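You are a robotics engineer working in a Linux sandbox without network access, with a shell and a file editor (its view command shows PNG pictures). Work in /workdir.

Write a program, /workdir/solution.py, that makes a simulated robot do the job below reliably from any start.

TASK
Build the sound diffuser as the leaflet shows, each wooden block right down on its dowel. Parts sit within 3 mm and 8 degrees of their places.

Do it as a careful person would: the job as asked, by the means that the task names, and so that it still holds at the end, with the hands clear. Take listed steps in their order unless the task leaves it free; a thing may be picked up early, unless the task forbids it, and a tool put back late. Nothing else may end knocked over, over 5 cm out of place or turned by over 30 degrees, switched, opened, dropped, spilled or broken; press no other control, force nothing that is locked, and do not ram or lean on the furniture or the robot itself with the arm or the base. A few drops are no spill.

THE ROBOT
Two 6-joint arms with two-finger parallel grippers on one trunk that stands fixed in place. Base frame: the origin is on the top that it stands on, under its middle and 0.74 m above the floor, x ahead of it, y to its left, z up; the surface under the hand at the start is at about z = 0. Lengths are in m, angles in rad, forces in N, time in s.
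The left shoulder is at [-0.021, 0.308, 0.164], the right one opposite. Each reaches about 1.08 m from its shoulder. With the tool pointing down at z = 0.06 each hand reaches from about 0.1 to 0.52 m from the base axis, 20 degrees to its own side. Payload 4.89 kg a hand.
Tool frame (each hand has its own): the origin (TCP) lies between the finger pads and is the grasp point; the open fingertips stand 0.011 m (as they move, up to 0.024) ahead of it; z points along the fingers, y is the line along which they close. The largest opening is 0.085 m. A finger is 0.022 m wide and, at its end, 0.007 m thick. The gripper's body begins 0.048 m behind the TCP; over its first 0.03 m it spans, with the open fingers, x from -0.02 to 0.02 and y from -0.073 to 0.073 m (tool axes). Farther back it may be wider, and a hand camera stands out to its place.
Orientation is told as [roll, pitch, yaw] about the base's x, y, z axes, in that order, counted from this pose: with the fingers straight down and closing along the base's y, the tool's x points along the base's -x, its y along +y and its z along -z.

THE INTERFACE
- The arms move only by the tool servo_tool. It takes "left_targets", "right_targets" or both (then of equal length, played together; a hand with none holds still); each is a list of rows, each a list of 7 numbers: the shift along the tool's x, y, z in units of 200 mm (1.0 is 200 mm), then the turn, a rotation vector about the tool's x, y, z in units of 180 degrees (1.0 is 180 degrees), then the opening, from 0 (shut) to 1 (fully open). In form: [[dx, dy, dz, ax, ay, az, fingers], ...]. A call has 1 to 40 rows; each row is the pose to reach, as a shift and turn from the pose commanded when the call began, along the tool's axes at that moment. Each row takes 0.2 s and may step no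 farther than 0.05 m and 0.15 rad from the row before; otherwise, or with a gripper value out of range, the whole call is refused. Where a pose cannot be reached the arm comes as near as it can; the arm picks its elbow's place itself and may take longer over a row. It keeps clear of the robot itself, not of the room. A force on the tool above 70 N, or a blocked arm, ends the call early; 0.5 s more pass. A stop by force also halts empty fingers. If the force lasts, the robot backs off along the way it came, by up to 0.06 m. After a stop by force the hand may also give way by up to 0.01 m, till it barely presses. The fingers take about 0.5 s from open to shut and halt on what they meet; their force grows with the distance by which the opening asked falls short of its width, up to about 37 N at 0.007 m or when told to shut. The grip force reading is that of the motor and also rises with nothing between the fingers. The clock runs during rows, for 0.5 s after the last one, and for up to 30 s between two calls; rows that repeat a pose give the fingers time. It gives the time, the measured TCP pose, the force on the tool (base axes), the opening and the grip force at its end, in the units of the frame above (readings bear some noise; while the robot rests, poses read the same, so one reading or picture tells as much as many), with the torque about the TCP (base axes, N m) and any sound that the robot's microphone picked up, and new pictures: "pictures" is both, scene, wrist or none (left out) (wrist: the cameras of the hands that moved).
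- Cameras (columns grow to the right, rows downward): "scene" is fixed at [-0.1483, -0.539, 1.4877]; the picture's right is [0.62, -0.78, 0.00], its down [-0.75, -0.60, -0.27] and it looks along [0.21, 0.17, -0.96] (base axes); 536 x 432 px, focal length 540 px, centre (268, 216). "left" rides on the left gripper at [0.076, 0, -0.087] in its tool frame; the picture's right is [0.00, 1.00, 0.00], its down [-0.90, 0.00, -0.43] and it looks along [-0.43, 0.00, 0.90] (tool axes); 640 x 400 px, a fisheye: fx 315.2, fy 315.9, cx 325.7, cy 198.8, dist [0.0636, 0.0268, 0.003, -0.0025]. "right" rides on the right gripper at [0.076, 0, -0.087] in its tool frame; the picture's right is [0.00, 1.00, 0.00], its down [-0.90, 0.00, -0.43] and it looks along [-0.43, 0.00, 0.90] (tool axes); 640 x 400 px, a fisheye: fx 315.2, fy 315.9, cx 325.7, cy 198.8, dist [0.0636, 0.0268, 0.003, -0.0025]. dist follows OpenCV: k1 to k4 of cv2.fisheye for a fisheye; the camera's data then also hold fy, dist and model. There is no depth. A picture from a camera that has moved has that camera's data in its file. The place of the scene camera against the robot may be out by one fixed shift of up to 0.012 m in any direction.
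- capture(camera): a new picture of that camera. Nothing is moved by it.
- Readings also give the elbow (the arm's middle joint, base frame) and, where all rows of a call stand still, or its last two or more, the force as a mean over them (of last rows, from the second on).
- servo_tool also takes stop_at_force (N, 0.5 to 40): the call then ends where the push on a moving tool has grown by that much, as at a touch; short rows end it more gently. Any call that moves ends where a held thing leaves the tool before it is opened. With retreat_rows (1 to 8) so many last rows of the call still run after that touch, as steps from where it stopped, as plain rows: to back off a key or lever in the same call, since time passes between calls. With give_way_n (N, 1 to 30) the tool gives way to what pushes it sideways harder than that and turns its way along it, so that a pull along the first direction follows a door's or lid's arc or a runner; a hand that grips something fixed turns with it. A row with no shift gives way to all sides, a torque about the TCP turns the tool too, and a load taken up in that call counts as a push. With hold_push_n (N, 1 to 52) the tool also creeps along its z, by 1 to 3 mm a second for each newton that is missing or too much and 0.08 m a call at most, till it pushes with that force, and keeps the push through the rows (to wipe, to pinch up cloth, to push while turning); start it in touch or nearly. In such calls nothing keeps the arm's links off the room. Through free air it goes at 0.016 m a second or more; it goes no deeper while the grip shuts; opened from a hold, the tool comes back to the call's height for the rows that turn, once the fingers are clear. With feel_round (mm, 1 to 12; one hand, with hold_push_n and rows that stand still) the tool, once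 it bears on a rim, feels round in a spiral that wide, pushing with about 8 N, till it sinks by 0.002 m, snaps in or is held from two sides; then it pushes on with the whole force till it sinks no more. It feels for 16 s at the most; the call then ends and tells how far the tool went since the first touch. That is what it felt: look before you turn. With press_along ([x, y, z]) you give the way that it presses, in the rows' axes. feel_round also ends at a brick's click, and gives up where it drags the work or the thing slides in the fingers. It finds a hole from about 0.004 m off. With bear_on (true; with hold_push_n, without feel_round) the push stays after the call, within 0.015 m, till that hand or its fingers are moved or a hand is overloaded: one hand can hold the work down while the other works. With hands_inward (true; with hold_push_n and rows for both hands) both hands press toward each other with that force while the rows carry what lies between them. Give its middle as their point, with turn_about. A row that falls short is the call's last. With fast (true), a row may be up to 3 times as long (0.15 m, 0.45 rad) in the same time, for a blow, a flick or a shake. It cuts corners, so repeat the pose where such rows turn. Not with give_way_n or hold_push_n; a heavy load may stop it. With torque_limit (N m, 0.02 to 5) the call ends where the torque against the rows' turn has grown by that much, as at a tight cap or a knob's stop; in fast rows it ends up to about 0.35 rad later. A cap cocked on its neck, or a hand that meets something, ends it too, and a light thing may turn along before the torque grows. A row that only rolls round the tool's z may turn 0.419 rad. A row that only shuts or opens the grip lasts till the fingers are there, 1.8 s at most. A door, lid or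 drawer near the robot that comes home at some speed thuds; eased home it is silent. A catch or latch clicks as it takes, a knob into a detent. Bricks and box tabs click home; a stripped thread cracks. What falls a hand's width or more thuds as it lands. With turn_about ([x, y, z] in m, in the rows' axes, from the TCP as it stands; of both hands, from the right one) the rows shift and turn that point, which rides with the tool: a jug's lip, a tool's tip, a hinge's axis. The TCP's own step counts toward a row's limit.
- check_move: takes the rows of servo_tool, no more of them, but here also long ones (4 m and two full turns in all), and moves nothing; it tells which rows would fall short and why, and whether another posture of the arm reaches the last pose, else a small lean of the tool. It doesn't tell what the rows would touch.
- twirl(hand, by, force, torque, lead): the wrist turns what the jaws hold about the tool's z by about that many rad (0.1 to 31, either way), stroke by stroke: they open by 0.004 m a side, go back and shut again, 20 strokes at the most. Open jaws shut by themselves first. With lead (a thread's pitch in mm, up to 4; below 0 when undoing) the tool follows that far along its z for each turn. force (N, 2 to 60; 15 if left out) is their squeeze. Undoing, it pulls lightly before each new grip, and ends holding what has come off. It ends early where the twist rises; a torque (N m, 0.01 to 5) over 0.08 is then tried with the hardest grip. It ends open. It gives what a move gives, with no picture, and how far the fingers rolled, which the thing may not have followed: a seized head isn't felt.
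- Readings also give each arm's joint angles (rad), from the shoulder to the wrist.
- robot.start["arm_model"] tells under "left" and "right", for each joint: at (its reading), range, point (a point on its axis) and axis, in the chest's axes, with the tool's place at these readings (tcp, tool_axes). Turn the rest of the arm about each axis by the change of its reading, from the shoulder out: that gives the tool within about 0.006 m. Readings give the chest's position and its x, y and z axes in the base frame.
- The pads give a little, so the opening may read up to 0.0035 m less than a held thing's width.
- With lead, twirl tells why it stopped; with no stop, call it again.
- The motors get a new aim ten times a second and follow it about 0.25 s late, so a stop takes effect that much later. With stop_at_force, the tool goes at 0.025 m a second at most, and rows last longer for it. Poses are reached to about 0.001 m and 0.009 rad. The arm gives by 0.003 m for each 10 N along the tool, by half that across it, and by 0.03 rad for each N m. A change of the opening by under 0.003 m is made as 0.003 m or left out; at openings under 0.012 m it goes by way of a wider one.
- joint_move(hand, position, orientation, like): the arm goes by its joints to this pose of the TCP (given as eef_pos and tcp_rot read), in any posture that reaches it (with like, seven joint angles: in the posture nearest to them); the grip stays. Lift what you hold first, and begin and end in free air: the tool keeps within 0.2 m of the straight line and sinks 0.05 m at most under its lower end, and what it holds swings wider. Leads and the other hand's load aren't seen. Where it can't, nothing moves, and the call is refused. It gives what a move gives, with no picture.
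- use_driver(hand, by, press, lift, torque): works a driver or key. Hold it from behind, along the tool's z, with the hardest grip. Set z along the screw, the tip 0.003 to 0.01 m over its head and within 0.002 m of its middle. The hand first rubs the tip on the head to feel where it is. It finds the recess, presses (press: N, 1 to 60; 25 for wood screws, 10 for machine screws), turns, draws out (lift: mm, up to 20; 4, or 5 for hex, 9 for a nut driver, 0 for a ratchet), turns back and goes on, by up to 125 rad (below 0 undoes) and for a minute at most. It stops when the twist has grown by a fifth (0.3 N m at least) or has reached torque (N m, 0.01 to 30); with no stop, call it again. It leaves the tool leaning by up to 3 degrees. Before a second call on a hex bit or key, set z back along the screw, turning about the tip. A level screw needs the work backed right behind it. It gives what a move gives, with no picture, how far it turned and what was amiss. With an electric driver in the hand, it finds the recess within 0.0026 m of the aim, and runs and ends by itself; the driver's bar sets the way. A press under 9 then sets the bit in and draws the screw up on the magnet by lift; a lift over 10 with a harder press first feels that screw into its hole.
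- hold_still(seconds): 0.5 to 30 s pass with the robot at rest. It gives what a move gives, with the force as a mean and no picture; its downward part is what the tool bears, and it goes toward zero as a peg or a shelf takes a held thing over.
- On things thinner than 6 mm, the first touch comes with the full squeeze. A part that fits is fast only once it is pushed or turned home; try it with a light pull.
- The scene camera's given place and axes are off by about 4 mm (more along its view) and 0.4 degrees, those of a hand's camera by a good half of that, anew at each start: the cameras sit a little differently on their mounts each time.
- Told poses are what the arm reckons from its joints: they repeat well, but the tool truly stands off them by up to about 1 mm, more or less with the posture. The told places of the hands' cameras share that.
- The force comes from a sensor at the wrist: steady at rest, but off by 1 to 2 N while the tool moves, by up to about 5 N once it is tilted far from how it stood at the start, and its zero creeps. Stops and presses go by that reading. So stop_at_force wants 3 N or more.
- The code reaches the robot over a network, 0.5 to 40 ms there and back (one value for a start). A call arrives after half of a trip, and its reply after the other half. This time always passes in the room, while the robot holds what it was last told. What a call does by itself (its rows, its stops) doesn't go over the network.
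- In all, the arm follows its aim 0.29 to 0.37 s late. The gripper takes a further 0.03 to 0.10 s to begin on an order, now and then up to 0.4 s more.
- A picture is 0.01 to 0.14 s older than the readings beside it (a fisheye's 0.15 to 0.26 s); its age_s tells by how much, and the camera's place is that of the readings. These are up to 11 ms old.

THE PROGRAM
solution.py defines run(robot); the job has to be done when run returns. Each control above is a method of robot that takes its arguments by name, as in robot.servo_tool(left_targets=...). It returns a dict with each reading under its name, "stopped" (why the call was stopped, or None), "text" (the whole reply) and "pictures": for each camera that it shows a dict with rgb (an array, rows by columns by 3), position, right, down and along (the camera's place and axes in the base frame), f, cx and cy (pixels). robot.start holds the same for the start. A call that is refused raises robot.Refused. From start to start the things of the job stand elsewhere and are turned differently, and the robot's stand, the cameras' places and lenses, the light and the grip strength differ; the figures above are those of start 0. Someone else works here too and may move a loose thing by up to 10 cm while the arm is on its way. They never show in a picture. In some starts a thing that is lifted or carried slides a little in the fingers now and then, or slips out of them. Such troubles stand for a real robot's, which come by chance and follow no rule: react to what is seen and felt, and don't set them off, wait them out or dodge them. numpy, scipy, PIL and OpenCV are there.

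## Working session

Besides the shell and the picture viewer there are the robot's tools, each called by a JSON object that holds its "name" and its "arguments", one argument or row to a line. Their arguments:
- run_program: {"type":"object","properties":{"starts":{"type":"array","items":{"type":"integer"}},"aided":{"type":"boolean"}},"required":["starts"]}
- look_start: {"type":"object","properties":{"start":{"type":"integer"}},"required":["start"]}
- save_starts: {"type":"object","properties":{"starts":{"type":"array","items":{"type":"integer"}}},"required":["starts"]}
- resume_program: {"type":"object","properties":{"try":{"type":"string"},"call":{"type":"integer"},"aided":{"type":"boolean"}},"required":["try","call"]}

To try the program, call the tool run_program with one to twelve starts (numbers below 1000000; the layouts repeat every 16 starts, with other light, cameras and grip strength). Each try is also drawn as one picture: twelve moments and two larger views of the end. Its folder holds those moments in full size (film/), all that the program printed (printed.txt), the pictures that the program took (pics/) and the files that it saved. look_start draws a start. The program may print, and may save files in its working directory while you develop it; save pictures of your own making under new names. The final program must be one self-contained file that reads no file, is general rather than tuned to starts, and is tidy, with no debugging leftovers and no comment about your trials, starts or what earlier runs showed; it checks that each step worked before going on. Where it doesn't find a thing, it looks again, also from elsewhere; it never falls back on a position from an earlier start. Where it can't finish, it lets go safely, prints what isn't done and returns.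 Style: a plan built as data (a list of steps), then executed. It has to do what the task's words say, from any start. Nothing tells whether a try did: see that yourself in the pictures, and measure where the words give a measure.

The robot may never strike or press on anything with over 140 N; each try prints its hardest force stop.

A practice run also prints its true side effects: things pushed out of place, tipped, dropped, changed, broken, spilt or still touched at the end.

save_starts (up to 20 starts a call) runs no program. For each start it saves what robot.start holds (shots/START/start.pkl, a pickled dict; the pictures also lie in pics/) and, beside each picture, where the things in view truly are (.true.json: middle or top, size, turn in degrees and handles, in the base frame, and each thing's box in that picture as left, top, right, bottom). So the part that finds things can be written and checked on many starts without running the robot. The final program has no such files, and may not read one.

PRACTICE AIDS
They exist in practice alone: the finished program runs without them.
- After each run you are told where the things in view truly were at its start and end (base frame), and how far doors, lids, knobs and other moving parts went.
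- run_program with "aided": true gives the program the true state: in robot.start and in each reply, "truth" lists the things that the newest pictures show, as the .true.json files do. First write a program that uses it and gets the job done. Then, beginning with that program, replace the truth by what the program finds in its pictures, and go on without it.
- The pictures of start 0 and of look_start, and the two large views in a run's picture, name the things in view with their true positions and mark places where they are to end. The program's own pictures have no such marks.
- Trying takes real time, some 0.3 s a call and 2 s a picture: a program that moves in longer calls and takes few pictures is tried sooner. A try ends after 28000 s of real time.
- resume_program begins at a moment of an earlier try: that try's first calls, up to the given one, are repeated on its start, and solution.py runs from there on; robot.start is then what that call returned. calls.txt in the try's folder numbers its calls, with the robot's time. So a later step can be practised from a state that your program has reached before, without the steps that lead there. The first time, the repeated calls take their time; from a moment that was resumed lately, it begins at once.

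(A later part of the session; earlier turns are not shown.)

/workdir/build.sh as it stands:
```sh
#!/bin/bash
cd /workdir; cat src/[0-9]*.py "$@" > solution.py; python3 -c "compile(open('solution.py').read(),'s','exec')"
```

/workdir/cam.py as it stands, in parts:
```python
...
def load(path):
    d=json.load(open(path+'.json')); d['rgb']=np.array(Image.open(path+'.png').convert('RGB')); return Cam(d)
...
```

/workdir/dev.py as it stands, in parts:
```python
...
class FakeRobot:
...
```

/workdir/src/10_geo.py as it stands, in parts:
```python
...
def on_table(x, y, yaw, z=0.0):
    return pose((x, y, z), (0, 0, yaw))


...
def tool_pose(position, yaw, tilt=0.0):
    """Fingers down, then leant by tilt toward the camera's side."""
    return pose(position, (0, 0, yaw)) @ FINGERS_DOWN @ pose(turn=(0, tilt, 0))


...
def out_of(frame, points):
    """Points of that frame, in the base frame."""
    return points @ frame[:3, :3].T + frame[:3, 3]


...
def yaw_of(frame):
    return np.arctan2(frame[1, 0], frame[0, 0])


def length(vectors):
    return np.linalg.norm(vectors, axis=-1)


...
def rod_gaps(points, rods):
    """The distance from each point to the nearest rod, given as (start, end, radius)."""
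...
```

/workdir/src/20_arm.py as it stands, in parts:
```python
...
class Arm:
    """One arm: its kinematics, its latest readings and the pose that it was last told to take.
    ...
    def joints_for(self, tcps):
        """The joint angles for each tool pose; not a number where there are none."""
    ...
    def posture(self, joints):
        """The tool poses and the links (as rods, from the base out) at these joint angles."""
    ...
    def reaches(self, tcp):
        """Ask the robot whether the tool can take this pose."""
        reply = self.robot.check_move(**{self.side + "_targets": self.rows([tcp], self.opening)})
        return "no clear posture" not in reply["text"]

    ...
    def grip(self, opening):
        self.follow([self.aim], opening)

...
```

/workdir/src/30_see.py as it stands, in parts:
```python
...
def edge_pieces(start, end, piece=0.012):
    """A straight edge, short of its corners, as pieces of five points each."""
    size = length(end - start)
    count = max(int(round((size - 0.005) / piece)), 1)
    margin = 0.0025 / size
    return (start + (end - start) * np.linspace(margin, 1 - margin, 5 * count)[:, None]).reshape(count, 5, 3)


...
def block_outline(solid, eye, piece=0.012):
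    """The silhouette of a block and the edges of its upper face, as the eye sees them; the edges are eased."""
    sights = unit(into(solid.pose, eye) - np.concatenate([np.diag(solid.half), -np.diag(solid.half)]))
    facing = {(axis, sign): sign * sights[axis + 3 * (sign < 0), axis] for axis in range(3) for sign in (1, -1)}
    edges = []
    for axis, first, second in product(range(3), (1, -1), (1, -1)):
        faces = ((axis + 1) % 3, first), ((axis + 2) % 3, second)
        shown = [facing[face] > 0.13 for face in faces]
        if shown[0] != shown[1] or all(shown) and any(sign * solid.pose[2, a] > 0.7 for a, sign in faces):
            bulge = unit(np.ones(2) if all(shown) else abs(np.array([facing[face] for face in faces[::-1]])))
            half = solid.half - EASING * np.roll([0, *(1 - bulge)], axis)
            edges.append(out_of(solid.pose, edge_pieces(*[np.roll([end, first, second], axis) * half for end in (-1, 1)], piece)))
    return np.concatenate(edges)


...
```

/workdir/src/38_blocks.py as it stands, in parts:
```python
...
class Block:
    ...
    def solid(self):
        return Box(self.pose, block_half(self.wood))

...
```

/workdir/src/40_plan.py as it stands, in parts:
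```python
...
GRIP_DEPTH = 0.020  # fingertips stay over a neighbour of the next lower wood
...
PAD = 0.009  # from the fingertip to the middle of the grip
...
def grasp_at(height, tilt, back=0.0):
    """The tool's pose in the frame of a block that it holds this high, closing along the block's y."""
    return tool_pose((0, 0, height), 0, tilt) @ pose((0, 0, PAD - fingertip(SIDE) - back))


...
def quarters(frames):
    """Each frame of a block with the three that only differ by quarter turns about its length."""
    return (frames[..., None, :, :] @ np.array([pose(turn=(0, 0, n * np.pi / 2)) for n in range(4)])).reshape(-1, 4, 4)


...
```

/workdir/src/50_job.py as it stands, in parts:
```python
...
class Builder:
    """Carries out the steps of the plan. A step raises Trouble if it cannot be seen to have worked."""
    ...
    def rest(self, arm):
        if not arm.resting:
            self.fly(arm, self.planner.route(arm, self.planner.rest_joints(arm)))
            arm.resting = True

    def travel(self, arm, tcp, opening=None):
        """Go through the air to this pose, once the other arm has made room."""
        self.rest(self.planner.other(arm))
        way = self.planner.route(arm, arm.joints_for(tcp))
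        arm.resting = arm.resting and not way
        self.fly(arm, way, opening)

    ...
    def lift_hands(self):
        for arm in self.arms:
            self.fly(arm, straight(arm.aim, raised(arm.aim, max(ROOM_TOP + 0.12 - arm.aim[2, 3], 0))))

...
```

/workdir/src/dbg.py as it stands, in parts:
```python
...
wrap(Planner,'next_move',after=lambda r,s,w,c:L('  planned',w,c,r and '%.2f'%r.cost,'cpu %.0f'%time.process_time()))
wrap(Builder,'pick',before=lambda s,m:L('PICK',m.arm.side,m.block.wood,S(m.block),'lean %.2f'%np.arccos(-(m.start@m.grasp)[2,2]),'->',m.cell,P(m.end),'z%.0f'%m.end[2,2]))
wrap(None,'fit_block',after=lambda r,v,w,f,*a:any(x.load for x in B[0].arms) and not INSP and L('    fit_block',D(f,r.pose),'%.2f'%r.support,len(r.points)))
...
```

```bash
cd /workdir; cat > t40.py <<'E'
exec(open('dev.py').read())
a=Arm(FakeRobot(3),'right');print(a.base)
def pairs(a,tcp):
    j=a.joints_for(tcp[None]);tcps,rods=a.posture(j)
    hand = [((0, -0.045, -0.043), (0, 0.045, -0.043), 0.02), ((0.03, 0, -0.1), (0.075, 0, -0.09), 0.022),((0, -0.027, 0.015), (0, 0.027, 0.015), 0.011)]
    hand = [((tcps @ (*p, 1))[:, :3], (tcps @ (*q, 1))[:, :3], r) for p, q, r in hand]
    names='base sh upper elbow fore w1 w2 w3 knuck cam tips'.split();R=rods+hand;out=[]
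    for i in range(4,11):
        pts=np.linspace(R[i][0],R[i][1],9,axis=1)
        for k in range(3):
            if i>4 or k<2: out.append((rod_gaps(pts,[R[k]]).min()-R[i][2],names[i]+'-'+names[k]))
    return j[0],['%s %.3f'%(n,g) for g,n in sorted(out)[:4]],length(rods[-1][0][0,:2]-a.base[:2])
if __name__=='__main__':
  B=on_table(.110,-.532,np.radians(-22.1),.015)
  for q,F in enumerate(quarters(B)):
    for t in (-1.3,-1,-.8,-.6,.6,.8,1,1.15,1.3):
        T=F@grasp_at(.015-GRIP_DEPTH+PAD*np.cos(t)+.011*abs(np.sin(t)),t);j,p,r=pairs(a,T)
        if np.isfinite(j).all() and r>.15: print(q,t,'%.0f'%np.degrees(yaw_of(T)),T[:3,3],j.round(2),p,'%.2f'%r)
E
python3 t40.py; cat src/e2.py | head -60
```

```text
[ 0.0599 -0.42    0.1639]
0 -1.3 158 [ 0.0978 -0.527   0.0267] [-3.88  0.21  2.93  1.86  1.91  3.04] ['knuck-base -0.043', 'w3-base -0.029', 'w2-upper -0.023', 'w1-base -0.018'] 0.20
0 -1 158 [ 0.0993 -0.5277  0.0315] [-4.01 -0.89  2.96  1.13  1.97  2.87] ['w3-upper -0.070', 'w3-sh -0.054', 'w2-upper -0.050', 'w2-sh -0.040'] 0.17
0 0.6 158 [ 0.1172 -0.5349  0.0349] [-1.31 -0.36  2.76  2.01  2.04 -0.83] ['tips-base 0.019', 'cam-base 0.023', 'knuck-base 0.032', 'w2-upper 0.038'] 0.26
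0 0.8 158 [ 0.1191 -0.5357  0.0337] [-1.18 -0.11  2.66  1.92  2.11 -0.61] ['tips-base 0.019', 'knuck-base 0.040', 'cam-base 0.043', 'cam-sh 0.060'] 0.30
0 1 158 [ 0.1207 -0.5363  0.0315] [-1.1   0.1   2.57  1.8   2.15 -0.44] ['tips-base 0.019', 'knuck-base 0.047', 'cam-base 0.063', 'cam-sh 0.080'] 0.33
0 1.15 158 [ 0.1216 -0.5367  0.0293] [-1.06  0.24  2.5   1.69  2.18 -0.31] ['tips-base 0.019', 'knuck-base 0.051', 'cam-base 0.078', 'w3-base 0.089'] 0.35
0 1.3 158 [ 0.1222 -0.537   0.0267] [-1.03  0.39  2.43  1.58  2.19 -0.2 ] ['tips-base 0.019', 'knuck-base 0.054', 'cam-base 0.092', 'w3-base 0.093'] 0.36
1 -1.3 -112 [ 0.105  -0.5442  0.0267] [-2.1   0.38  2.42  1.51  1.71  3.1 ] ['tips-base 0.018', 'knuck-base 0.051', 'tips-upper 0.068', 'knuck-upper 0.083'] 0.36
1 -1 -112 [ 0.1057 -0.5427  0.0315] [-2.11  0.08  2.54  1.63  1.7   3.06] ['tips-base 0.018', 'knuck-base 0.045', 'knuck-upper 0.059', 'tips-upper 0.061'] 0.33
1 -0.8 -112 [ 0.1063 -0.5411  0.0337] [-2.13 -0.14  2.63  1.7   1.7   3.02] ['tips-base 0.018', 'knuck-base 0.038', 'knuck-upper 0.041', 'w3-upper 0.045'] 0.30
1 -0.6 -112 [ 0.1071 -0.5392  0.0349] [-2.16 -0.4   2.71  1.72  1.69  2.97] ['w3-upper 0.017', 'tips-base 0.018', 'knuck-upper 0.023', 'knuck-base 0.030'] 0.26
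1 1.3 -112 [ 0.115  -0.5198  0.0267] [-0.13  0.83  3.04  3.14  2.77 -0.8 ] ['w2-upper -0.072', 'w1-base -0.062', 'w1-upper -0.061', 'fore-base -0.060'] 0.20
2 -1.3 -22 [ 0.1222 -0.537   0.0267] [-1.03  0.39  2.43  1.58  2.19  2.94] ['tips-base 0.019', 'knuck-base 0.054', 'w3-base 0.093', 'knuck-sh 0.109'] 0.36
2 -1 -22 [ 0.1207 -0.5363  0.0315] [-1.1   0.1   2.57  1.8   2.15  2.71] ['tips-base 0.019', 'knuck-base 0.047', 'w3-base 0.082', 'knuck-sh 0.091'] 0.33
2 -0.8 -22 [ 0.1191 -0.5357  0.0337] [-1.18 -0.11  2.66  1.92  2.11  2.53] ['tips-base 0.019', 'knuck-base 0.040', 'w3-base 0.070', 'w2-upper 0.071'] 0.30
2 -0.6 -22 [ 0.1172 -0.5349  0.0349] [-1.31 -0.36  2.76  2.01  2.04  2.32] ['tips-base 0.019', 'knuck-base 0.032', 'w2-upper 0.038', 'w1-upper 0.046'] 0.26
2 1 -22 [ 0.0993 -0.5277  0.0315] [-4.01 -0.89  2.96  1.13  1.97 -0.28] ['w3-upper -0.070', 'w3-sh -0.054', 'w2-upper -0.050', 'w2-sh -0.040'] 0.17
2 1.15 -22 [ 0.0984 -0.5273  0.0293] [-3.92 -0.24  2.97  1.61  1.93 -0.17] ['knuck-base -0.041', 'w3-upper -0.040', 'w2-upper -0.035', 'w1-upper -0.032'] 0.18
2 1.3 -22 [ 0.0978 -0.527   0.0267] [-3.88  0.21  2.93  1.86  1.91 -0.1 ] ['knuck-base -0.043', 'w3-base -0.029', 'cam-sh -0.025', 'w2-upper -0.023'] 0.20
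3 -1.3 68 [ 0.115  -0.5198  0.0267] [-0.13  0.83  3.04  3.14  2.77  2.34] ['w2-upper -0.072', 'w1-base -0.062', 'w1-upper -0.061', 'fore-base -0.060'] 0.20
3 0.6 68 [ 0.1071 -0.5392  0.0349] [-2.16 -0.4   2.71  1.72  1.69 -0.17] ['cam-upper -0.020', 'cam-sh -0.017', 'w3-upper 0.017', 'tips-base 0.018'] 0.26
3 0.8 68 [ 0.1063 -0.5411  0.0337] [-2.13 -0.14  2.63  1.7   1.7  -0.12] ['cam-upper 0.010', 'cam-sh 0.011', 'tips-base 0.018', 'knuck-base 0.038'] 0.30
3 1 68 [ 0.1057 -0.5427  0.0315] [-2.11  0.08  2.54  1.63  1.7  -0.08] ['tips-base 0.018', 'cam-upper 0.038', 'cam-sh 0.038', 'knuck-base 0.045'] 0.33
3 1.15 68 [ 0.1053 -0.5436  0.0293] [-2.1   0.24  2.48  1.57  1.7  -0.06] ['tips-base 0.018', 'knuck-base 0.048', 'cam-upper 0.057', 'cam-sh 0.058'] 0.35
3 1.3 68 [ 0.105  -0.5442  0.0267] [-2.1   0.38  2.42  1.51  1.71 -0.04] ['tips-base 0.018', 'knuck-base 0.051', 'tips-upper 0.068', 'cam-upper 0.074'] 0.36
def run(robot):
    import time
    L=Arm(robot,'left');R=Arm(robot,'right')
    L.swing([0.35,0.5,0.4],tool(0))
    R.swing([0.4,-0.42,0.4],tool(0),g=0.056/0.085)
    rng=np.random.default_rng(0);out=[]
    t0=time.time()
    for k in range(330):
        z=rng.choice([0.03,0.05,0.075,0.1,0.125,0.18,0.25,0.35]);tilt=rng.choice([0,0,rng.uniform(-0.7,0.7)])
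        if k<250:
            yaw=rng.uniform(-2.9,2.3);a=np.array([0.42,-0.42,z]);b=np.array([0.1,-0.42,z])
        else:
            yaw=rng.uniform(-1.5,2.9);y=rng.uniform(-0.1,0.15);a=np.array([0.35,y,z]);b=np.array([-0.05,y,z])
        Rt=tool(yaw,tilt)
        poses=[(np.array([0.42,a[1],0.4]),tool(yaw/2)),(np.array([0.42,a[1],0.4]),Rt),(a,Rt),(b,Rt)]
        c=robot.check_move(right_targets=R.rows(poses))
        out.append((a,b,yaw,tilt,c['text']))
    pickle.dump(out,open('probe.pkl','wb'));print('time',time.time()-t0)
    def pick(x,y,h,yaw):
        R.swing([x,y,0.25],tool(yaw),g=0.056/0.085);R.show('above')
        R.line([x,y,h+0.05],tool(yaw));R.show('hover')
        R.line([x,y,h+0.003],tool(yaw),step=0.02,stop_at_force=5);R.show('down')
        R.line(R.p,g=0,rest=0);R.show('grip')
        R.line([x,y,0.25],tool(yaw));R.show('up')
    def place(i,j,h,dx=0,dy=0,yaw=0,jm=False,**k):
        x,y=0.305+(i-1.5)*0.042+dx,-0.32+(j-2)*0.042+dy
        R.swing([x,y,0.25],tool(yaw));R.show('over')
        R.line([x,y,0.1+h],tool(yaw));R.show('hover')
        for n in range(3):
            R.line([x,y,0.08+h-0.02*n],tool(yaw),step=0.005);R.show('hover2')
        R.line([x,y,0.015+h],tool(yaw),step=0.004,stop_at_force=6,**k);R.show('push')
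        R.line(R.p,rest=2);R.show('still')
        R.line(R.p,g=0.052/0.085,rest=0);R.show('open')
        R.line([x,y,0.2],tool(yaw));R.show('up')
        if jm:
            r=robot.joint_move(hand='right',position=[x,y,0.2],orientation=[0,0,yaw],like=R.last['right_joint angles']);R.note(r);R.show('jm')
    pick(0.275,-0.697,0.03,np.radians(2))
    place(2,0,0.03)
    pick(0.188,-0.74,0.055,np.radians(6-90))
    place(2,2,0.055,dx=0.0015,jm=True)
    pick(0.365,-0.75,0.08,np.radians(-25))
    place(2,1,0.08,dy=0.0,jm=True)
    pick(0.419,-0.678,0.105,np.radians(-17))
    place(2,3,0.105,dx=0.003,jm=True,give_way_n=3)
```

```bash
cd /workdir; python3 - <<'E'
s=open('src/30_see.py').read()
s=s.replace("""            edges.append(out_of(solid.pose, edge_pieces(*[np.roll([end, first, second], axis) * half for end in (-1, 1)], piece)))
    return np.concatenate(edges)""","""            edges.extend(edge_pieces(*[np.roll([end, one, other], axis) * half for end in (-1, 1)], piece))
    return out_of(solid.pose, np.reshape(edges, (-1, 5, 3)))""")
s=s.replace("for axis, first, second in product(range(3), (1, -1), (1, -1)):\n        faces = ((axis + 1) % 3, first), ((axis + 2) % 3, second)","for axis, one, other in product(range(3), (1, -1), (1, -1)):\n        faces = ((axis + 1) % 3, one), ((axis + 2) % 3, other)")
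open('src/30_see.py','w').write(s)
s=open('src/dbg.py').read()
s=s.replace("np.arccos(-(m.start@m.grasp)[2,2])","np.arccos(min(-(m.start@m.grasp)[2,2],1))")
open('src/dbg.py','w').write(s)
E
cat > src/e8.py <<'E'


def run(robot):
    import pickle
    b=Builder(robot);b.lift_hands();arm=b.arms[0];b.rest(b.arms[1]);out=[]
    b.bench.extent=[np.array([.3,-1.]),np.array([.3,.3])]
    def T(az,r,z,skew,tilt):
        p=arm.base*[1,1,0]+[r*np.cos(az),r*np.sin(az),z]
        return tool_pose(p,az+skew+np.pi*(tilt>0),tilt)
    for op in (.043,.058,.08):
        b.travel(arm,T(-1.15,.22,.24,0,.6),op);arm.grip(op)
        for az,z,skew,tilt in list(product([-1.15],[.02,.035],[-.78,-.4,0,.4,.78,1.1],[.6,.8,1.,1.25]))+list(product([0,1.1],[.035,.07],[0,.78],[.8,-.8])):
            lo,hi=.08,.2
            for _ in range(6):
                m=(lo+hi)/2
                if arm.reaches(T(az,m,z,skew,tilt)): hi=m
                else: lo=m
            out.append((op,az,z,skew,tilt,hi,T(az,hi,z,skew,tilt)))
    pickle.dump(out,open('probe.pkl','wb'))
E
./build.sh src/e8.py && echo ok
```

```text
ok
```

{"name": "run_program", "arguments": {
  "starts": [3]
}}

```text
start 3: the program crashed; ended at 13 s after 4 calls; force stops 0; side effects: none; picture: runs/016_start3/film.png
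truly, at the start (base frame, m): dowel board middle [0.268, -0.4, 0.016], turned -93.0 degrees; padauk block middle [0.33, -0.878, 0.04], turned -88.0 degrees; maple block middle [0.042, -0.715, 0.015], turned -43.0 degrees; walnut block middle [0.276, -0.781, 0.053], turned -128.0 degrees; cherry block middle [0.092, -0.825, 0.028], turned 179.0 degrees; padauk block middle [0.297, -0.698, 0.04], turned -75.0 degrees; cherry block middle [0.178, -0.663, 0.028], turned -90.0 degrees; walnut block middle [0.372, -0.687, 0.053], turned -87.0 degrees; cherry block middle [0.41, 0.026, 0.028], turned -112.0 degrees; padauk block middle [0.245, -0.604, 0.04], turned -71.0 degrees; maple block middle [0.109, -0.532, 0.015], turned -22.0 degrees; walnut block middle [0.362, -0.577, 0.053], turned -97.0 degrees; maple block middle [0.181, 0.005, 0.015], turned -93.0 degrees; padauk block middle [0.413, -0.07, 0.04], turned 88.0 degrees; maple block middle [0.257, -0.123, 0.015], turned -102.0 degrees; walnut block middle [0.432, -0.168, 0.053], turned -78.0 degrees
truly, at the end (base frame, m): dowel board middle [0.268, -0.4, 0.016], turned -93.0 degrees; padauk block middle [0.33, -0.878, 0.04], turned -88.0 degrees; maple block middle [0.042, -0.715, 0.015], turned -43.0 degrees; walnut block middle [0.276, -0.781, 0.053], turned -128.0 degrees; cherry block middle [0.092, -0.825, 0.028], turned 179.0 degrees; padauk block middle [0.297, -0.698, 0.04], turned -75.0 degrees; cherry block middle [0.178, -0.663, 0.028], turned -90.0 degrees; walnut block middle [0.372, -0.687, 0.053], turned -87.0 degrees; cherry block middle [0.41, 0.026, 0.028], turned -112.0 degrees; padauk block middle [0.245, -0.604, 0.04], turned -71.0 degrees; maple block middle [0.109, -0.532, 0.015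], turned -22.0 degrees; walnut block middle [0.362, -0.577, 0.053], turned -97.0 degrees; maple block middle [0.181, 0.005, 0.015], turned -93.0 degrees; padauk block middle [0.413, -0.07, 0.04], turned 88.0 degrees; maple block middle [0.257, -0.123, 0.015], turned -102.0 degrees; walnut block middle [0.432, -0.168, 0.053], turned -78.0 degrees
Traceback (most recent call last):
  File "solution.py", line 1807, in run
    b.travel(arm,T(-1.15,.22,.24,0,.6),op);arm.grip(op)
    ~~~~~~~~^^^^^^^^^^^^^^^^^^^^^^^^^^^^^^
  File "solution.py", line 1389, in travel
    self.fly(arm, way, opening)
    ~~~~~~~~^^^^^^^^^^^^^^^^^^^
  File "solution.py", line 1393, in fly
    raise Trouble(f"the {arm.side} arm has no clear way")
<run_path>.Trouble: the right arm has no clear way
```

```bash
cd /workdir; sed -i 's/np.pi\*(tilt>0)/np.pi*(tilt<0)/' src/e8.py; ./build.sh src/e8.py && echo ok
```

```text
ok
```

{"name": "run_program", "arguments": {
  "starts": [3]
}}

```text
start 3: the program ran to its end; ended at 32 s after 1162 calls; force stops 0; side effects: none; picture: runs/017_start3/film.png
truly, at the start (base frame, m): dowel board middle [0.268, -0.4, 0.016], turned -93.0 degrees; padauk block middle [0.33, -0.878, 0.04], turned -88.0 degrees; maple block middle [0.042, -0.715, 0.015], turned -43.0 degrees; walnut block middle [0.276, -0.781, 0.053], turned -128.0 degrees; cherry block middle [0.092, -0.825, 0.028], turned 179.0 degrees; padauk block middle [0.297, -0.698, 0.04], turned -75.0 degrees; cherry block middle [0.178, -0.663, 0.028], turned -90.0 degrees; walnut block middle [0.372, -0.687, 0.053], turned -87.0 degrees; cherry block middle [0.41, 0.026, 0.028], turned -112.0 degrees; padauk block middle [0.245, -0.604, 0.04], turned -71.0 degrees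; maple block middle [0.109, -0.532, 0.015], turned -22.0 degrees; walnut block middle [0.362, -0.577, 0.053], turned -97.0 degrees; maple block middle [0.181, 0.005, 0.015], turned -93.0 degrees; padauk block middle [0.413, -0.07, 0.04], turned 88.0 degrees; maple block middle [0.257, -0.123, 0.015], turned -102.0 degrees; walnut block middle [0.432, -0.168, 0.053], turned -78.0 degrees
truly, at the end (base frame, m): dowel board middle [0.268, -0.4, 0.016], turned -93.0 degrees; maple block middle [0.042, -0.715, 0.015], turned -43.0 degrees; walnut block middle [0.276, -0.781, 0.053], turned -128.0 degrees; cherry block middle [0.092, -0.825, 0.028], turned 179.0 degrees; padauk block middle [0.297, -0.698, 0.04], turned -75.0 degrees; cherry block middle [0.178, -0.663, 0.028], turned -90.0 degrees; walnut block middle [0.372, -0.687, 0.053], turned -87.0 degrees; cherry block middle [0.41, 0.026, 0.028], turned -112.0 degrees; padauk block middle [0.245, -0.604, 0.04], turned -71.0 degrees; maple block middle [0.109, -0.532, 0.015], turned -22.0 degrees; walnut block middle [0.362, -0.577, 0.053], turned -97.0 degrees; maple block middle [0.181, 0.005, 0.015], turned -93.0 degrees; padauk block middle [0.413, -0.07, 0.04], turned 88.0 degrees; maple block middle [0.257, -0.123, 0.015], turned -102.0 degrees; walnut block middle [0.432, -0.168, 0.053], turned -78.0 degrees; maple block middle [0.111, -0.296, 0.015], turned -106.0 degrees
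```

```bash
cd /workdir; cat > t41.py <<'E'
exec(open('t40.py').read().split("if __name__")[0])
out=pickle.load(open('runs/017_start3/probe.pkl','rb'))
import collections
D=collections.defaultdict(list)
for op,az,z,skew,tilt,r,T in out: D[az,z,skew,tilt].append((r,T))
for k,v in D.items():
    j,p,_=pairs(a,v[1][1]);print(k,' '.join('%.3f'%r for r,_ in v),p[:3])
E
python3 t41.py
```

```text
[ 0.0599 -0.42    0.1639]
(-1.15, 0.02, -0.78, 0.6) 0.166 0.166 0.166 ['cam-upper 0.011', 'cam-sh 0.023', 'tips-base 0.056']
(-1.15, 0.02, -0.78, 0.8) 0.138 0.138 0.138 ['cam-upper 0.014', 'cam-sh 0.020', 'tips-base 0.026']
(-1.15, 0.02, -0.78, 1.0) 0.121 0.123 0.125 ['tips-base 0.010', 'cam-upper 0.031', 'cam-sh 0.031']
(-1.15, 0.02, -0.78, 1.25) 0.118 0.121 0.123 ['tips-base 0.007', 'knuck-base 0.038', 'cam-upper 0.060']
(-1.15, 0.02, -0.4, 0.6) 0.134 0.134 0.134 ['cam-sh 0.014', 'cam-upper 0.015', 'cam-base 0.027']
(-1.15, 0.02, -0.4, 0.8) 0.112 0.112 0.108 ['tips-base 0.008', 'cam-sh 0.018', 'cam-upper 0.026']
(-1.15, 0.02, -0.4, 1.0) 0.110 0.108 0.104 ['tips-base 0.002', 'cam-sh 0.040', 'knuck-base 0.041']
(-1.15, 0.02, -0.4, 1.25) 0.108 0.106 0.103 ['tips-base -0.001', 'knuck-base 0.044', 'cam-sh 0.068']
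(-1.15, 0.02, 0, 0.6) 0.112 0.112 0.112 ['cam-base 0.004', 'cam-sh 0.009', 'tips-base 0.017']
(-1.15, 0.02, 0, 0.8) 0.103 0.097 0.087 ['tips-base 0.000', 'cam-base 0.012', 'cam-sh 0.019']
(-1.15, 0.02, 0, 1.0) 0.101 0.095 0.086 ['tips-base -0.004', 'cam-base 0.033', 'knuck-base 0.036']
(-1.15, 0.02, 0, 1.25) 0.099 0.093 0.082 ['tips-base -0.007', 'knuck-base 0.039', 'cam-base 0.058']
(-1.15, 0.02, 0.4, 0.6) 0.114 0.114 0.112 ['cam-base 0.007', 'tips-base 0.012', 'cam-sh 0.022']
(-1.15, 0.02, 0.4, 0.8) 0.112 0.112 0.108 ['tips-base 0.008', 'cam-base 0.026', 'knuck-base 0.039']
(-1.15, 0.02, 0.4, 1.0) 0.110 0.108 0.104 ['tips-base 0.002', 'knuck-base 0.041', 'cam-base 0.044']
(-1.15, 0.02, 0.4, 1.25) 0.108 0.106 0.103 ['tips-base -0.001', 'knuck-base 0.044', 'cam-base 0.068']
(-1.15, 0.02, 0.78, 0.6) 0.133 0.133 0.134 ['tips-base 0.022', 'w2-upper 0.028', 'cam-base 0.028']
(-1.15, 0.02, 0.78, 0.8) 0.123 0.125 0.127 ['tips-base 0.013', 'knuck-base 0.032', 'cam-base 0.037']
(-1.15, 0.02, 0.78, 1.0) 0.119 0.123 0.125 ['tips-base 0.010', 'knuck-base 0.036', 'cam-base 0.053']
(-1.15, 0.02, 0.78, 1.25) 0.118 0.119 0.123 ['tips-base 0.005', 'knuck-base 0.037', 'cam-base 0.072']
(-1.15, 0.02, 1.1, 0.6) 0.168 0.168 0.168 ['w2-upper 0.029', 'w1-upper 0.038', 'w1-base 0.042']
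(-1.15, 0.02, 1.1, 0.8) 0.134 0.138 0.144 ['tips-base 0.023', 'knuck-base 0.027', 'w2-upper 0.037']
(-1.15, 0.02, 1.1, 1.0) 0.131 0.134 0.142 ['tips-base 0.019', 'knuck-base 0.028', 'cam-base 0.057']
(-1.15, 0.02, 1.1, 1.25) 0.125 0.131 0.140 ['tips-base 0.014', 'knuck-base 0.028', 'cam-base 0.071']
(-1.15, 0.035, -0.78, 0.6) 0.168 0.168 0.168 ['cam-upper 0.013', 'cam-sh 0.022', 'tips-base 0.058']
(-1.15, 0.035, -0.78, 0.8) 0.142 0.142 0.144 ['cam-upper 0.017', 'cam-sh 0.020', 'tips-base 0.030']
(-1.15, 0.035, -0.78, 1.0) 0.140 0.144 0.144 ['tips-base 0.030', 'cam-upper 0.045', 'cam-sh 0.047']
(-1.15, 0.035, -0.78, 1.25) 0.140 0.144 0.142 ['tips-base 0.029', 'knuck-base 0.059', 'tips-upper 0.064']
(-1.15, 0.035, -0.4, 0.6) 0.136 0.136 0.136 ['cam-sh 0.012', 'cam-upper 0.016', 'cam-base 0.029']
(-1.15, 0.035, -0.4, 0.8) 0.129 0.129 0.125 ['tips-base 0.024', 'cam-sh 0.031', 'cam-upper 0.037']
(-1.15, 0.035, -0.4, 1.0) 0.134 0.133 0.125 ['tips-base 0.026', 'cam-sh 0.060', 'knuck-base 0.063']
(-1.15, 0.035, -0.4, 1.25) 0.134 0.133 0.123 ['tips-base 0.025', 'knuck-base 0.068', 'tips-upper 0.076']
(-1.15, 0.035, 0, 0.6) 0.114 0.114 0.114 ['cam-base 0.006', 'cam-sh 0.008', 'tips-base 0.019']
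(-1.15, 0.035, 0, 0.8) 0.118 0.114 0.103 ['tips-base 0.017', 'cam-base 0.029', 'cam-sh 0.032']
(-1.15, 0.035, 0, 1.0) 0.123 0.116 0.103 ['tips-base 0.017', 'cam-base 0.054', 'knuck-base 0.057']
(-1.15, 0.035, 0, 1.25) 0.123 0.116 0.099 ['tips-base 0.015', 'knuck-base 0.061', 'cam-base 0.080']
(-1.15, 0.035, 0.4, 0.6) 0.125 0.125 0.123 ['cam-base 0.018', 'tips-base 0.023', 'cam-sh 0.030']
(-1.15, 0.035, 0.4, 0.8) 0.129 0.129 0.125 ['tips-base 0.024', 'cam-base 0.043', 'knuck-base 0.055']
(-1.15, 0.035, 0.4, 1.0) 0.134 0.133 0.125 ['tips-base 0.026', 'knuck-base 0.063', 'cam-base 0.068']
(-1.15, 0.035, 0.4, 1.25) 0.134 0.133 0.123 ['tips-base 0.025', 'knuck-base 0.068', 'cam-base 0.094']
(-1.15, 0.035, 0.78, 0.6) 0.134 0.138 0.142 ['tips-base 0.028', 'cam-base 0.033', 'knuck-base 0.038']
(-1.15, 0.035, 0.78, 0.8) 0.136 0.140 0.144 ['tips-base 0.028', 'knuck-base 0.046', 'cam-base 0.052']
(-1.15, 0.035, 0.78, 1.0) 0.140 0.144 0.144 ['tips-base 0.030', 'knuck-base 0.054', 'cam-base 0.074']
(-1.15, 0.035, 0.78, 1.25) 0.140 0.144 0.142 ['tips-base 0.029', 'knuck-base 0.059', 'cam-base 0.096']
(-1.15, 0.035, 1.1, 0.6) 0.155 0.155 0.155 ['w2-upper 0.027', 'w1-upper 0.036', 'knuck-base 0.038']
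(-1.15, 0.035, 1.1, 0.8) 0.140 0.146 0.153 ['tips-base 0.031', 'knuck-base 0.034', 'w2-upper 0.050']
(-1.15, 0.035, 1.1, 1.0) 0.142 0.148 0.153 ['tips-base 0.032', 'knuck-base 0.040', 'cam-base 0.069']
(-1.15, 0.035, 1.1, 1.25) 0.142 0.148 0.151 ['tips-base 0.031', 'knuck-base 0.043', 'cam-base 0.087']
(0, 0.035, 0, 0.8) 0.119 0.118 0.108 ['tips-base 0.021', 'cam-base 0.033', 'cam-sh 0.036']
(0, 0.035, 0, -0.8) 0.119 0.118 0.108 ['tips-base 0.021', 'knuck-upper 0.053', 'knuck-base 0.053']
(0, 0.035, 0.78, 0.8) 0.134 0.136 0.138 ['tips-base 0.024', 'knuck-base 0.042', 'cam-base 0.048']
(0, 0.035, 0.78, -0.8) 0.134 0.136 0.138 ['tips-base 0.024', 'knuck-base 0.042', 'w2-upper 0.072']
(0, 0.07, 0, 0.8) 0.125 0.121 0.108 ['tips-base 0.024', 'knuck-upper 0.038', 'cam-base 0.040']
(0, 0.07, 0, -0.8) 0.125 0.121 0.108 ['tips-base 0.024', 'knuck-upper 0.038', 'knuck-sh 0.054']
(0, 0.07, 0.78, 0.8) 0.138 0.140 0.138 ['tips-base 0.028', 'knuck-base 0.046', 'cam-base 0.056']
(0, 0.07, 0.78, -0.8) 0.138 0.140 0.138 ['tips-base 0.028', 'knuck-base 0.046', 'knuck-sh 0.065']
(1.1, 0.035, 0, 0.8) 0.121 0.118 0.110 ['tips-base 0.021', 'cam-base 0.033', 'cam-sh 0.036']
(1.1, 0.035, 0, -0.8) 0.119 0.118 0.110 ['tips-base 0.021', 'knuck-upper 0.053', 'knuck-base 0.053']
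(1.1, 0.035, 0.78, 0.8) 0.133 0.136 0.138 ['tips-base 0.024', 'knuck-base 0.042', 'cam-base 0.048']
(1.1, 0.035, 0.78, -0.8) 0.133 0.136 0.138 ['tips-base 0.024', 'knuck-base 0.042', 'w2-upper 0.072']
(1.1, 0.07, 0, 0.8) 0.127 0.121 0.110 ['tips-base 0.024', 'knuck-upper 0.038', 'cam-base 0.040']
(1.1, 0.07, 0, -0.8) 0.125 0.121 0.110 ['tips-base 0.024', 'knuck-upper 0.038', 'knuck-sh 0.054']
(1.1, 0.07, 0.78, 0.8) 0.138 0.140 0.138 ['tips-base 0.028', 'knuck-base 0.046', 'cam-base 0.056']
(1.1, 0.07, 0.78, -0.8) 0.138 0.140 0.138 ['tips-base 0.028', 'knuck-base 0.046', 'knuck-sh 0.065']
```

```bash
cd /workdir; cat sim.py; cat simall.sh; cat simf.py; cat >> t41.py <<'E'
print()
for y,tip in ((.033,.018),(.033,.02),(.03,.02)):
  G=[]
  for op,az,z,skew,tilt,r,T in out:
    if op!=.058 or z<.03 or abs(tilt)<.7: continue
    j=a.joints_for(T[None]);tcps,rods=a.posture(j)
    G.append(min(rod_gaps(np.linspace(out_of(T,np.array([0,s*y,-.02])),out_of(T,np.array([0,s*y,tip])),9)[None],rods[:1]).min() for s in (1,-1)))
  print(y,tip,np.round(G,3))
E
python3 t41.py | tail -7
```

```text
exec(open('dev.py').read())
STATE=[]
W=pickle.load(open('worlds.pkl','rb'))
def simulate(board,leaf,pattern,blocks,built={},only_fallen=False,extent=None):
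    arms=[Arm(FakeRobot(0),k) for k in('right','left')]
    def put(a,T,q=None):
        q=a.joints_for(T);a.aim=T;a.angles=q+2*np.pi*np.round((a.angles-q)/(2*np.pi))
    def run_way(a,way):
        for T in way: put(a,T)
        return len(way)
    bench=Bench();bench.board=board;bench.leaflet=Leaflet(Box(*leaf),pattern);bench.blocks=[Block(w,p) for w,p in blocks]
    bench.extent=[p[:2,3] for w,p in (extent or blocks)]
    P=Planner(arms,bench);STATE[:]=[P,bench,arms]
    for a in arms: a.angles=REST.copy();put(a,a.posture(REST)[0]);a.resting=True
    arms[0].calibrated=arms[1].calibrated=True;bench.built=dict(built)
    out=[];rows=0;t=time.time()
    for wood in HEIGHT:
        while bench.free_cells(wood):
            cell=P.next_cell(wood)
            for _ in range(16):
                if only_fallen and all(b.standing for b in bench.blocks): out.append('t %.0f'%(time.time()-t));return True,out
                m=P.next_move(wood,cell)
                if m and not P.other(m.arm).resting:
                    o=P.other(m.arm);way=P.route(o,P.rest_joints(o))
                    if not way: out.append('NOREST');return False,out
                    rows+=run_way(o,way);o.resting=True
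                    if abs(o.angles[0]-REST[0])>.01: out.append('[rest %.1f]'%o.angles[0])
                    m=P.next_move(wood,cell)
                if not m: out.append("FAIL %s %s"%(wood,cell));STATE[:]=[P,bench,arms];return False,out
                a=m.arm;g=m.grasp;a.load=None;a.opening=.058;a.resting=False;a.calibrated=True
                way=P.route(a,a.joints_for(hover(a,m.start@g,False)))
                if not way: out.append('NOROUTE1 %s'%wood);P.refused.append((a.side,m.start@g));continue
                rows+=run_way(a,way);bench.blocks.remove(m.block);a.load=Block(m.block.wood,np.linalg.inv(g))
                way=P.route(a,a.joints_for(hover(a,m.end@g,m.cell is not None)))
                if not way: out.append('NOROUTE2 %s'%wood);bench.blocks.append(m.block);P.refused.append((a.side,m.start@g));continue
                rows+=run_way(a,way)
                tilt=np.arcsin((m.end@g)[2,0]);a.load=None
                out.append('%s%s%s%s'%(m.block.wood[0],'L' if a.side=='left' else '','%+.0f'%(tilt*10) if abs(tilt)>.01 else '','' if m.cell else '>'+'^~ '[round(m.end[2,2])+1].strip()))
                if m.cell: bench.built[cell]=wood;break
                bench.blocks.append(Block(m.block.wood,m.end))
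            else: out.append('LOOP');return False,out
    out.append('rows %d t %.0f'%(rows,time.time()-t));return True,out
def random_world(seed):
    r=np.random.default_rng(seed);board,leaf,pattern,blocks=W[list(W)[seed%len(W)]]
    while True:
        dy=r.uniform(-.52,0)-board[1,3];S=pose((0,dy,0))
        B=S@board@pose((*r.uniform(-.02,.02,2),0),(0,0,r.choice([0,0,0,r.uniform(-3.14,3.14)])))
        bases=[rod_box(np.array([.06,y,0]),np.array([.06,y,.1]),.07) for y in(-.42,.42)]
        lf=Box(S@leaf[0],leaf[1])
        pts=lambda p,h:point_gaps(np.array([[.06,-.42,.01],[.06,.42,.01],[0,0,.01]]),[Box(p,h)]).min()
        if min(pts(b.pose,b.half) for b in moved(B,board_solids({})))>.095 and box_gaps(*stacked(moved(B,board_solids({}))),[lf]).min()>.01: break
    out=[]
    for w,p in blocks:
        for k in range(500):
            q=on_table(*((S@p)[:2,3]+r.normal(size=2)*(.015+k*.001)),r.uniform(-3,3),HEIGHT[w]/2)
            if .03<q[0,3]<.5 and pts(q,block_half(w))>(.098 if w!='walnut' else .21) and box_gaps(q[None],block_half(w)[None],moved(B,board_solids({}))+[lf]+[Box(b,block_half(v)) for v,b in out])[0]>.012: break
        out.append((w,q))
    return B,tuple(lf),pattern,out
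if __name__=='__main__':
    if sys.argv[1]=='w':
        for s in map(int,sys.argv[2:]):
            w=W[s]
            ok,out=simulate(*w);print(s,' '.join(out),flush=True)
    else:
        for s in range(int(sys.argv[1]),int(sys.argv[2])):
            w=random_world(s);ok,out=simulate(*w)
            print(s,w[0][:2,3].round(2),'ok %d'%sum('>' in o for o in out) if ok and not any('NO' in o for o in out) else ' '.join(out),flush=True)
#!/bin/bash
export OMP_NUM_THREADS=1
python3 sim.py w 0 1 2 3 4 5 6 7 > o0 & python3 sim.py w 8 9 10 11 12 13 14 15 > o1; wait; cat o0 o1
import sys
src=open('sim.py').read();exec(src[:src.rindex("if __name__")])
if sys.argv[1] in 'ab':
  for s,ns,board,built,leaf,blocks in pickle.load(open('cand_%s.pkl'%sys.argv[1],'rb')):
    w=W[int(s)];board=on_table(*board[:2,3],yaw_of(board))
    ok,out=simulate(board,leaf,w[2],blocks,built,True,w[3]);left=[(b.wood,b.pose[:3,3].round(3),b.pose[2,2].round(2)) for b in STATE[1].blocks if not b.standing] if STATE else ''
    print(s,ns[0],' '.join(out),left,flush=True)
else:
  for seed in range(int(sys.argv[1]),int(sys.argv[2])):
    r=np.random.default_rng(seed);board,leaf,pattern,blocks=W[seed%16];blocks=sorted(blocks,key=lambda b:(HEIGHT[b[0]],r.random()))
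    k=r.integers(20);built={}
    for w,p in blocks[:k]: built[[c for c in CELLS if pattern[c]==w and c not in built][0]]=w
    w,p=blocks[k];rest=blocks[k+1:]
    bases=[rod_box(np.array([.06,y,0]),np.array([.06,y,.1]),.075) for y in(-.42,.42)]+[rod_box(*x) for x in TRUNK]
    while True:
        c=p[:2,3]+(board[:2,3]-p[:2,3])*r.random()**3+r.normal(size=2)*.06
        q=resting(w,*c,r.uniform(-3.14,3.14),r.choice([1,1,1,2])*np.pi/2)
        if -.03<c[0]<.56 and box_gaps(q[None],block_half(w)[None],moved(board,board_solids(built))+[Box(*leaf)]+bases+[Box(b,block_half(v)) for v,b in rest])[0]>0: break
    ok,out=simulate(board,leaf,pattern,rest+[(w,q)],built,True,blocks);left=[(b.wood,b.pose[:3,3].round(3),b.pose[2,2].round(2)) for b in STATE[1].blocks if not b.standing]
    print(seed,w[0],'~' if abs(q[2,2])<.5 else '^',c.round(2),' '.join(out),left or '',flush=True)

0.033 0.018 [0.035 0.036 0.034 0.032 0.033 0.032 0.031 0.031 0.029 0.032 0.033 0.032 0.034 0.036 0.034 0.035 0.036 0.035 0.035 0.035 0.03  0.03  0.038 0.038 0.034 0.034 0.035 0.035
 0.03  0.03  0.038 0.038 0.034 0.034]
0.033 0.02 [0.034 0.034 0.033 0.031 0.032 0.03  0.03  0.029 0.027 0.031 0.032 0.03  0.032 0.034 0.033 0.035 0.035 0.034 0.033 0.033 0.029 0.029 0.037 0.037 0.032 0.032 0.033 0.033
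 0.029 0.029 0.037 0.037 0.032 0.032]
0.03 0.02 [0.036 0.036 0.034 0.031 0.032 0.03  0.029 0.028 0.026 0.031 0.032 0.03  0.034 0.036 0.034 0.037 0.038 0.037 0.032 0.032 0.031 0.031 0.036 0.036 0.034 0.034 0.032 0.032
 0.031 0.031 0.036 0.036 0.034 0.034]
```

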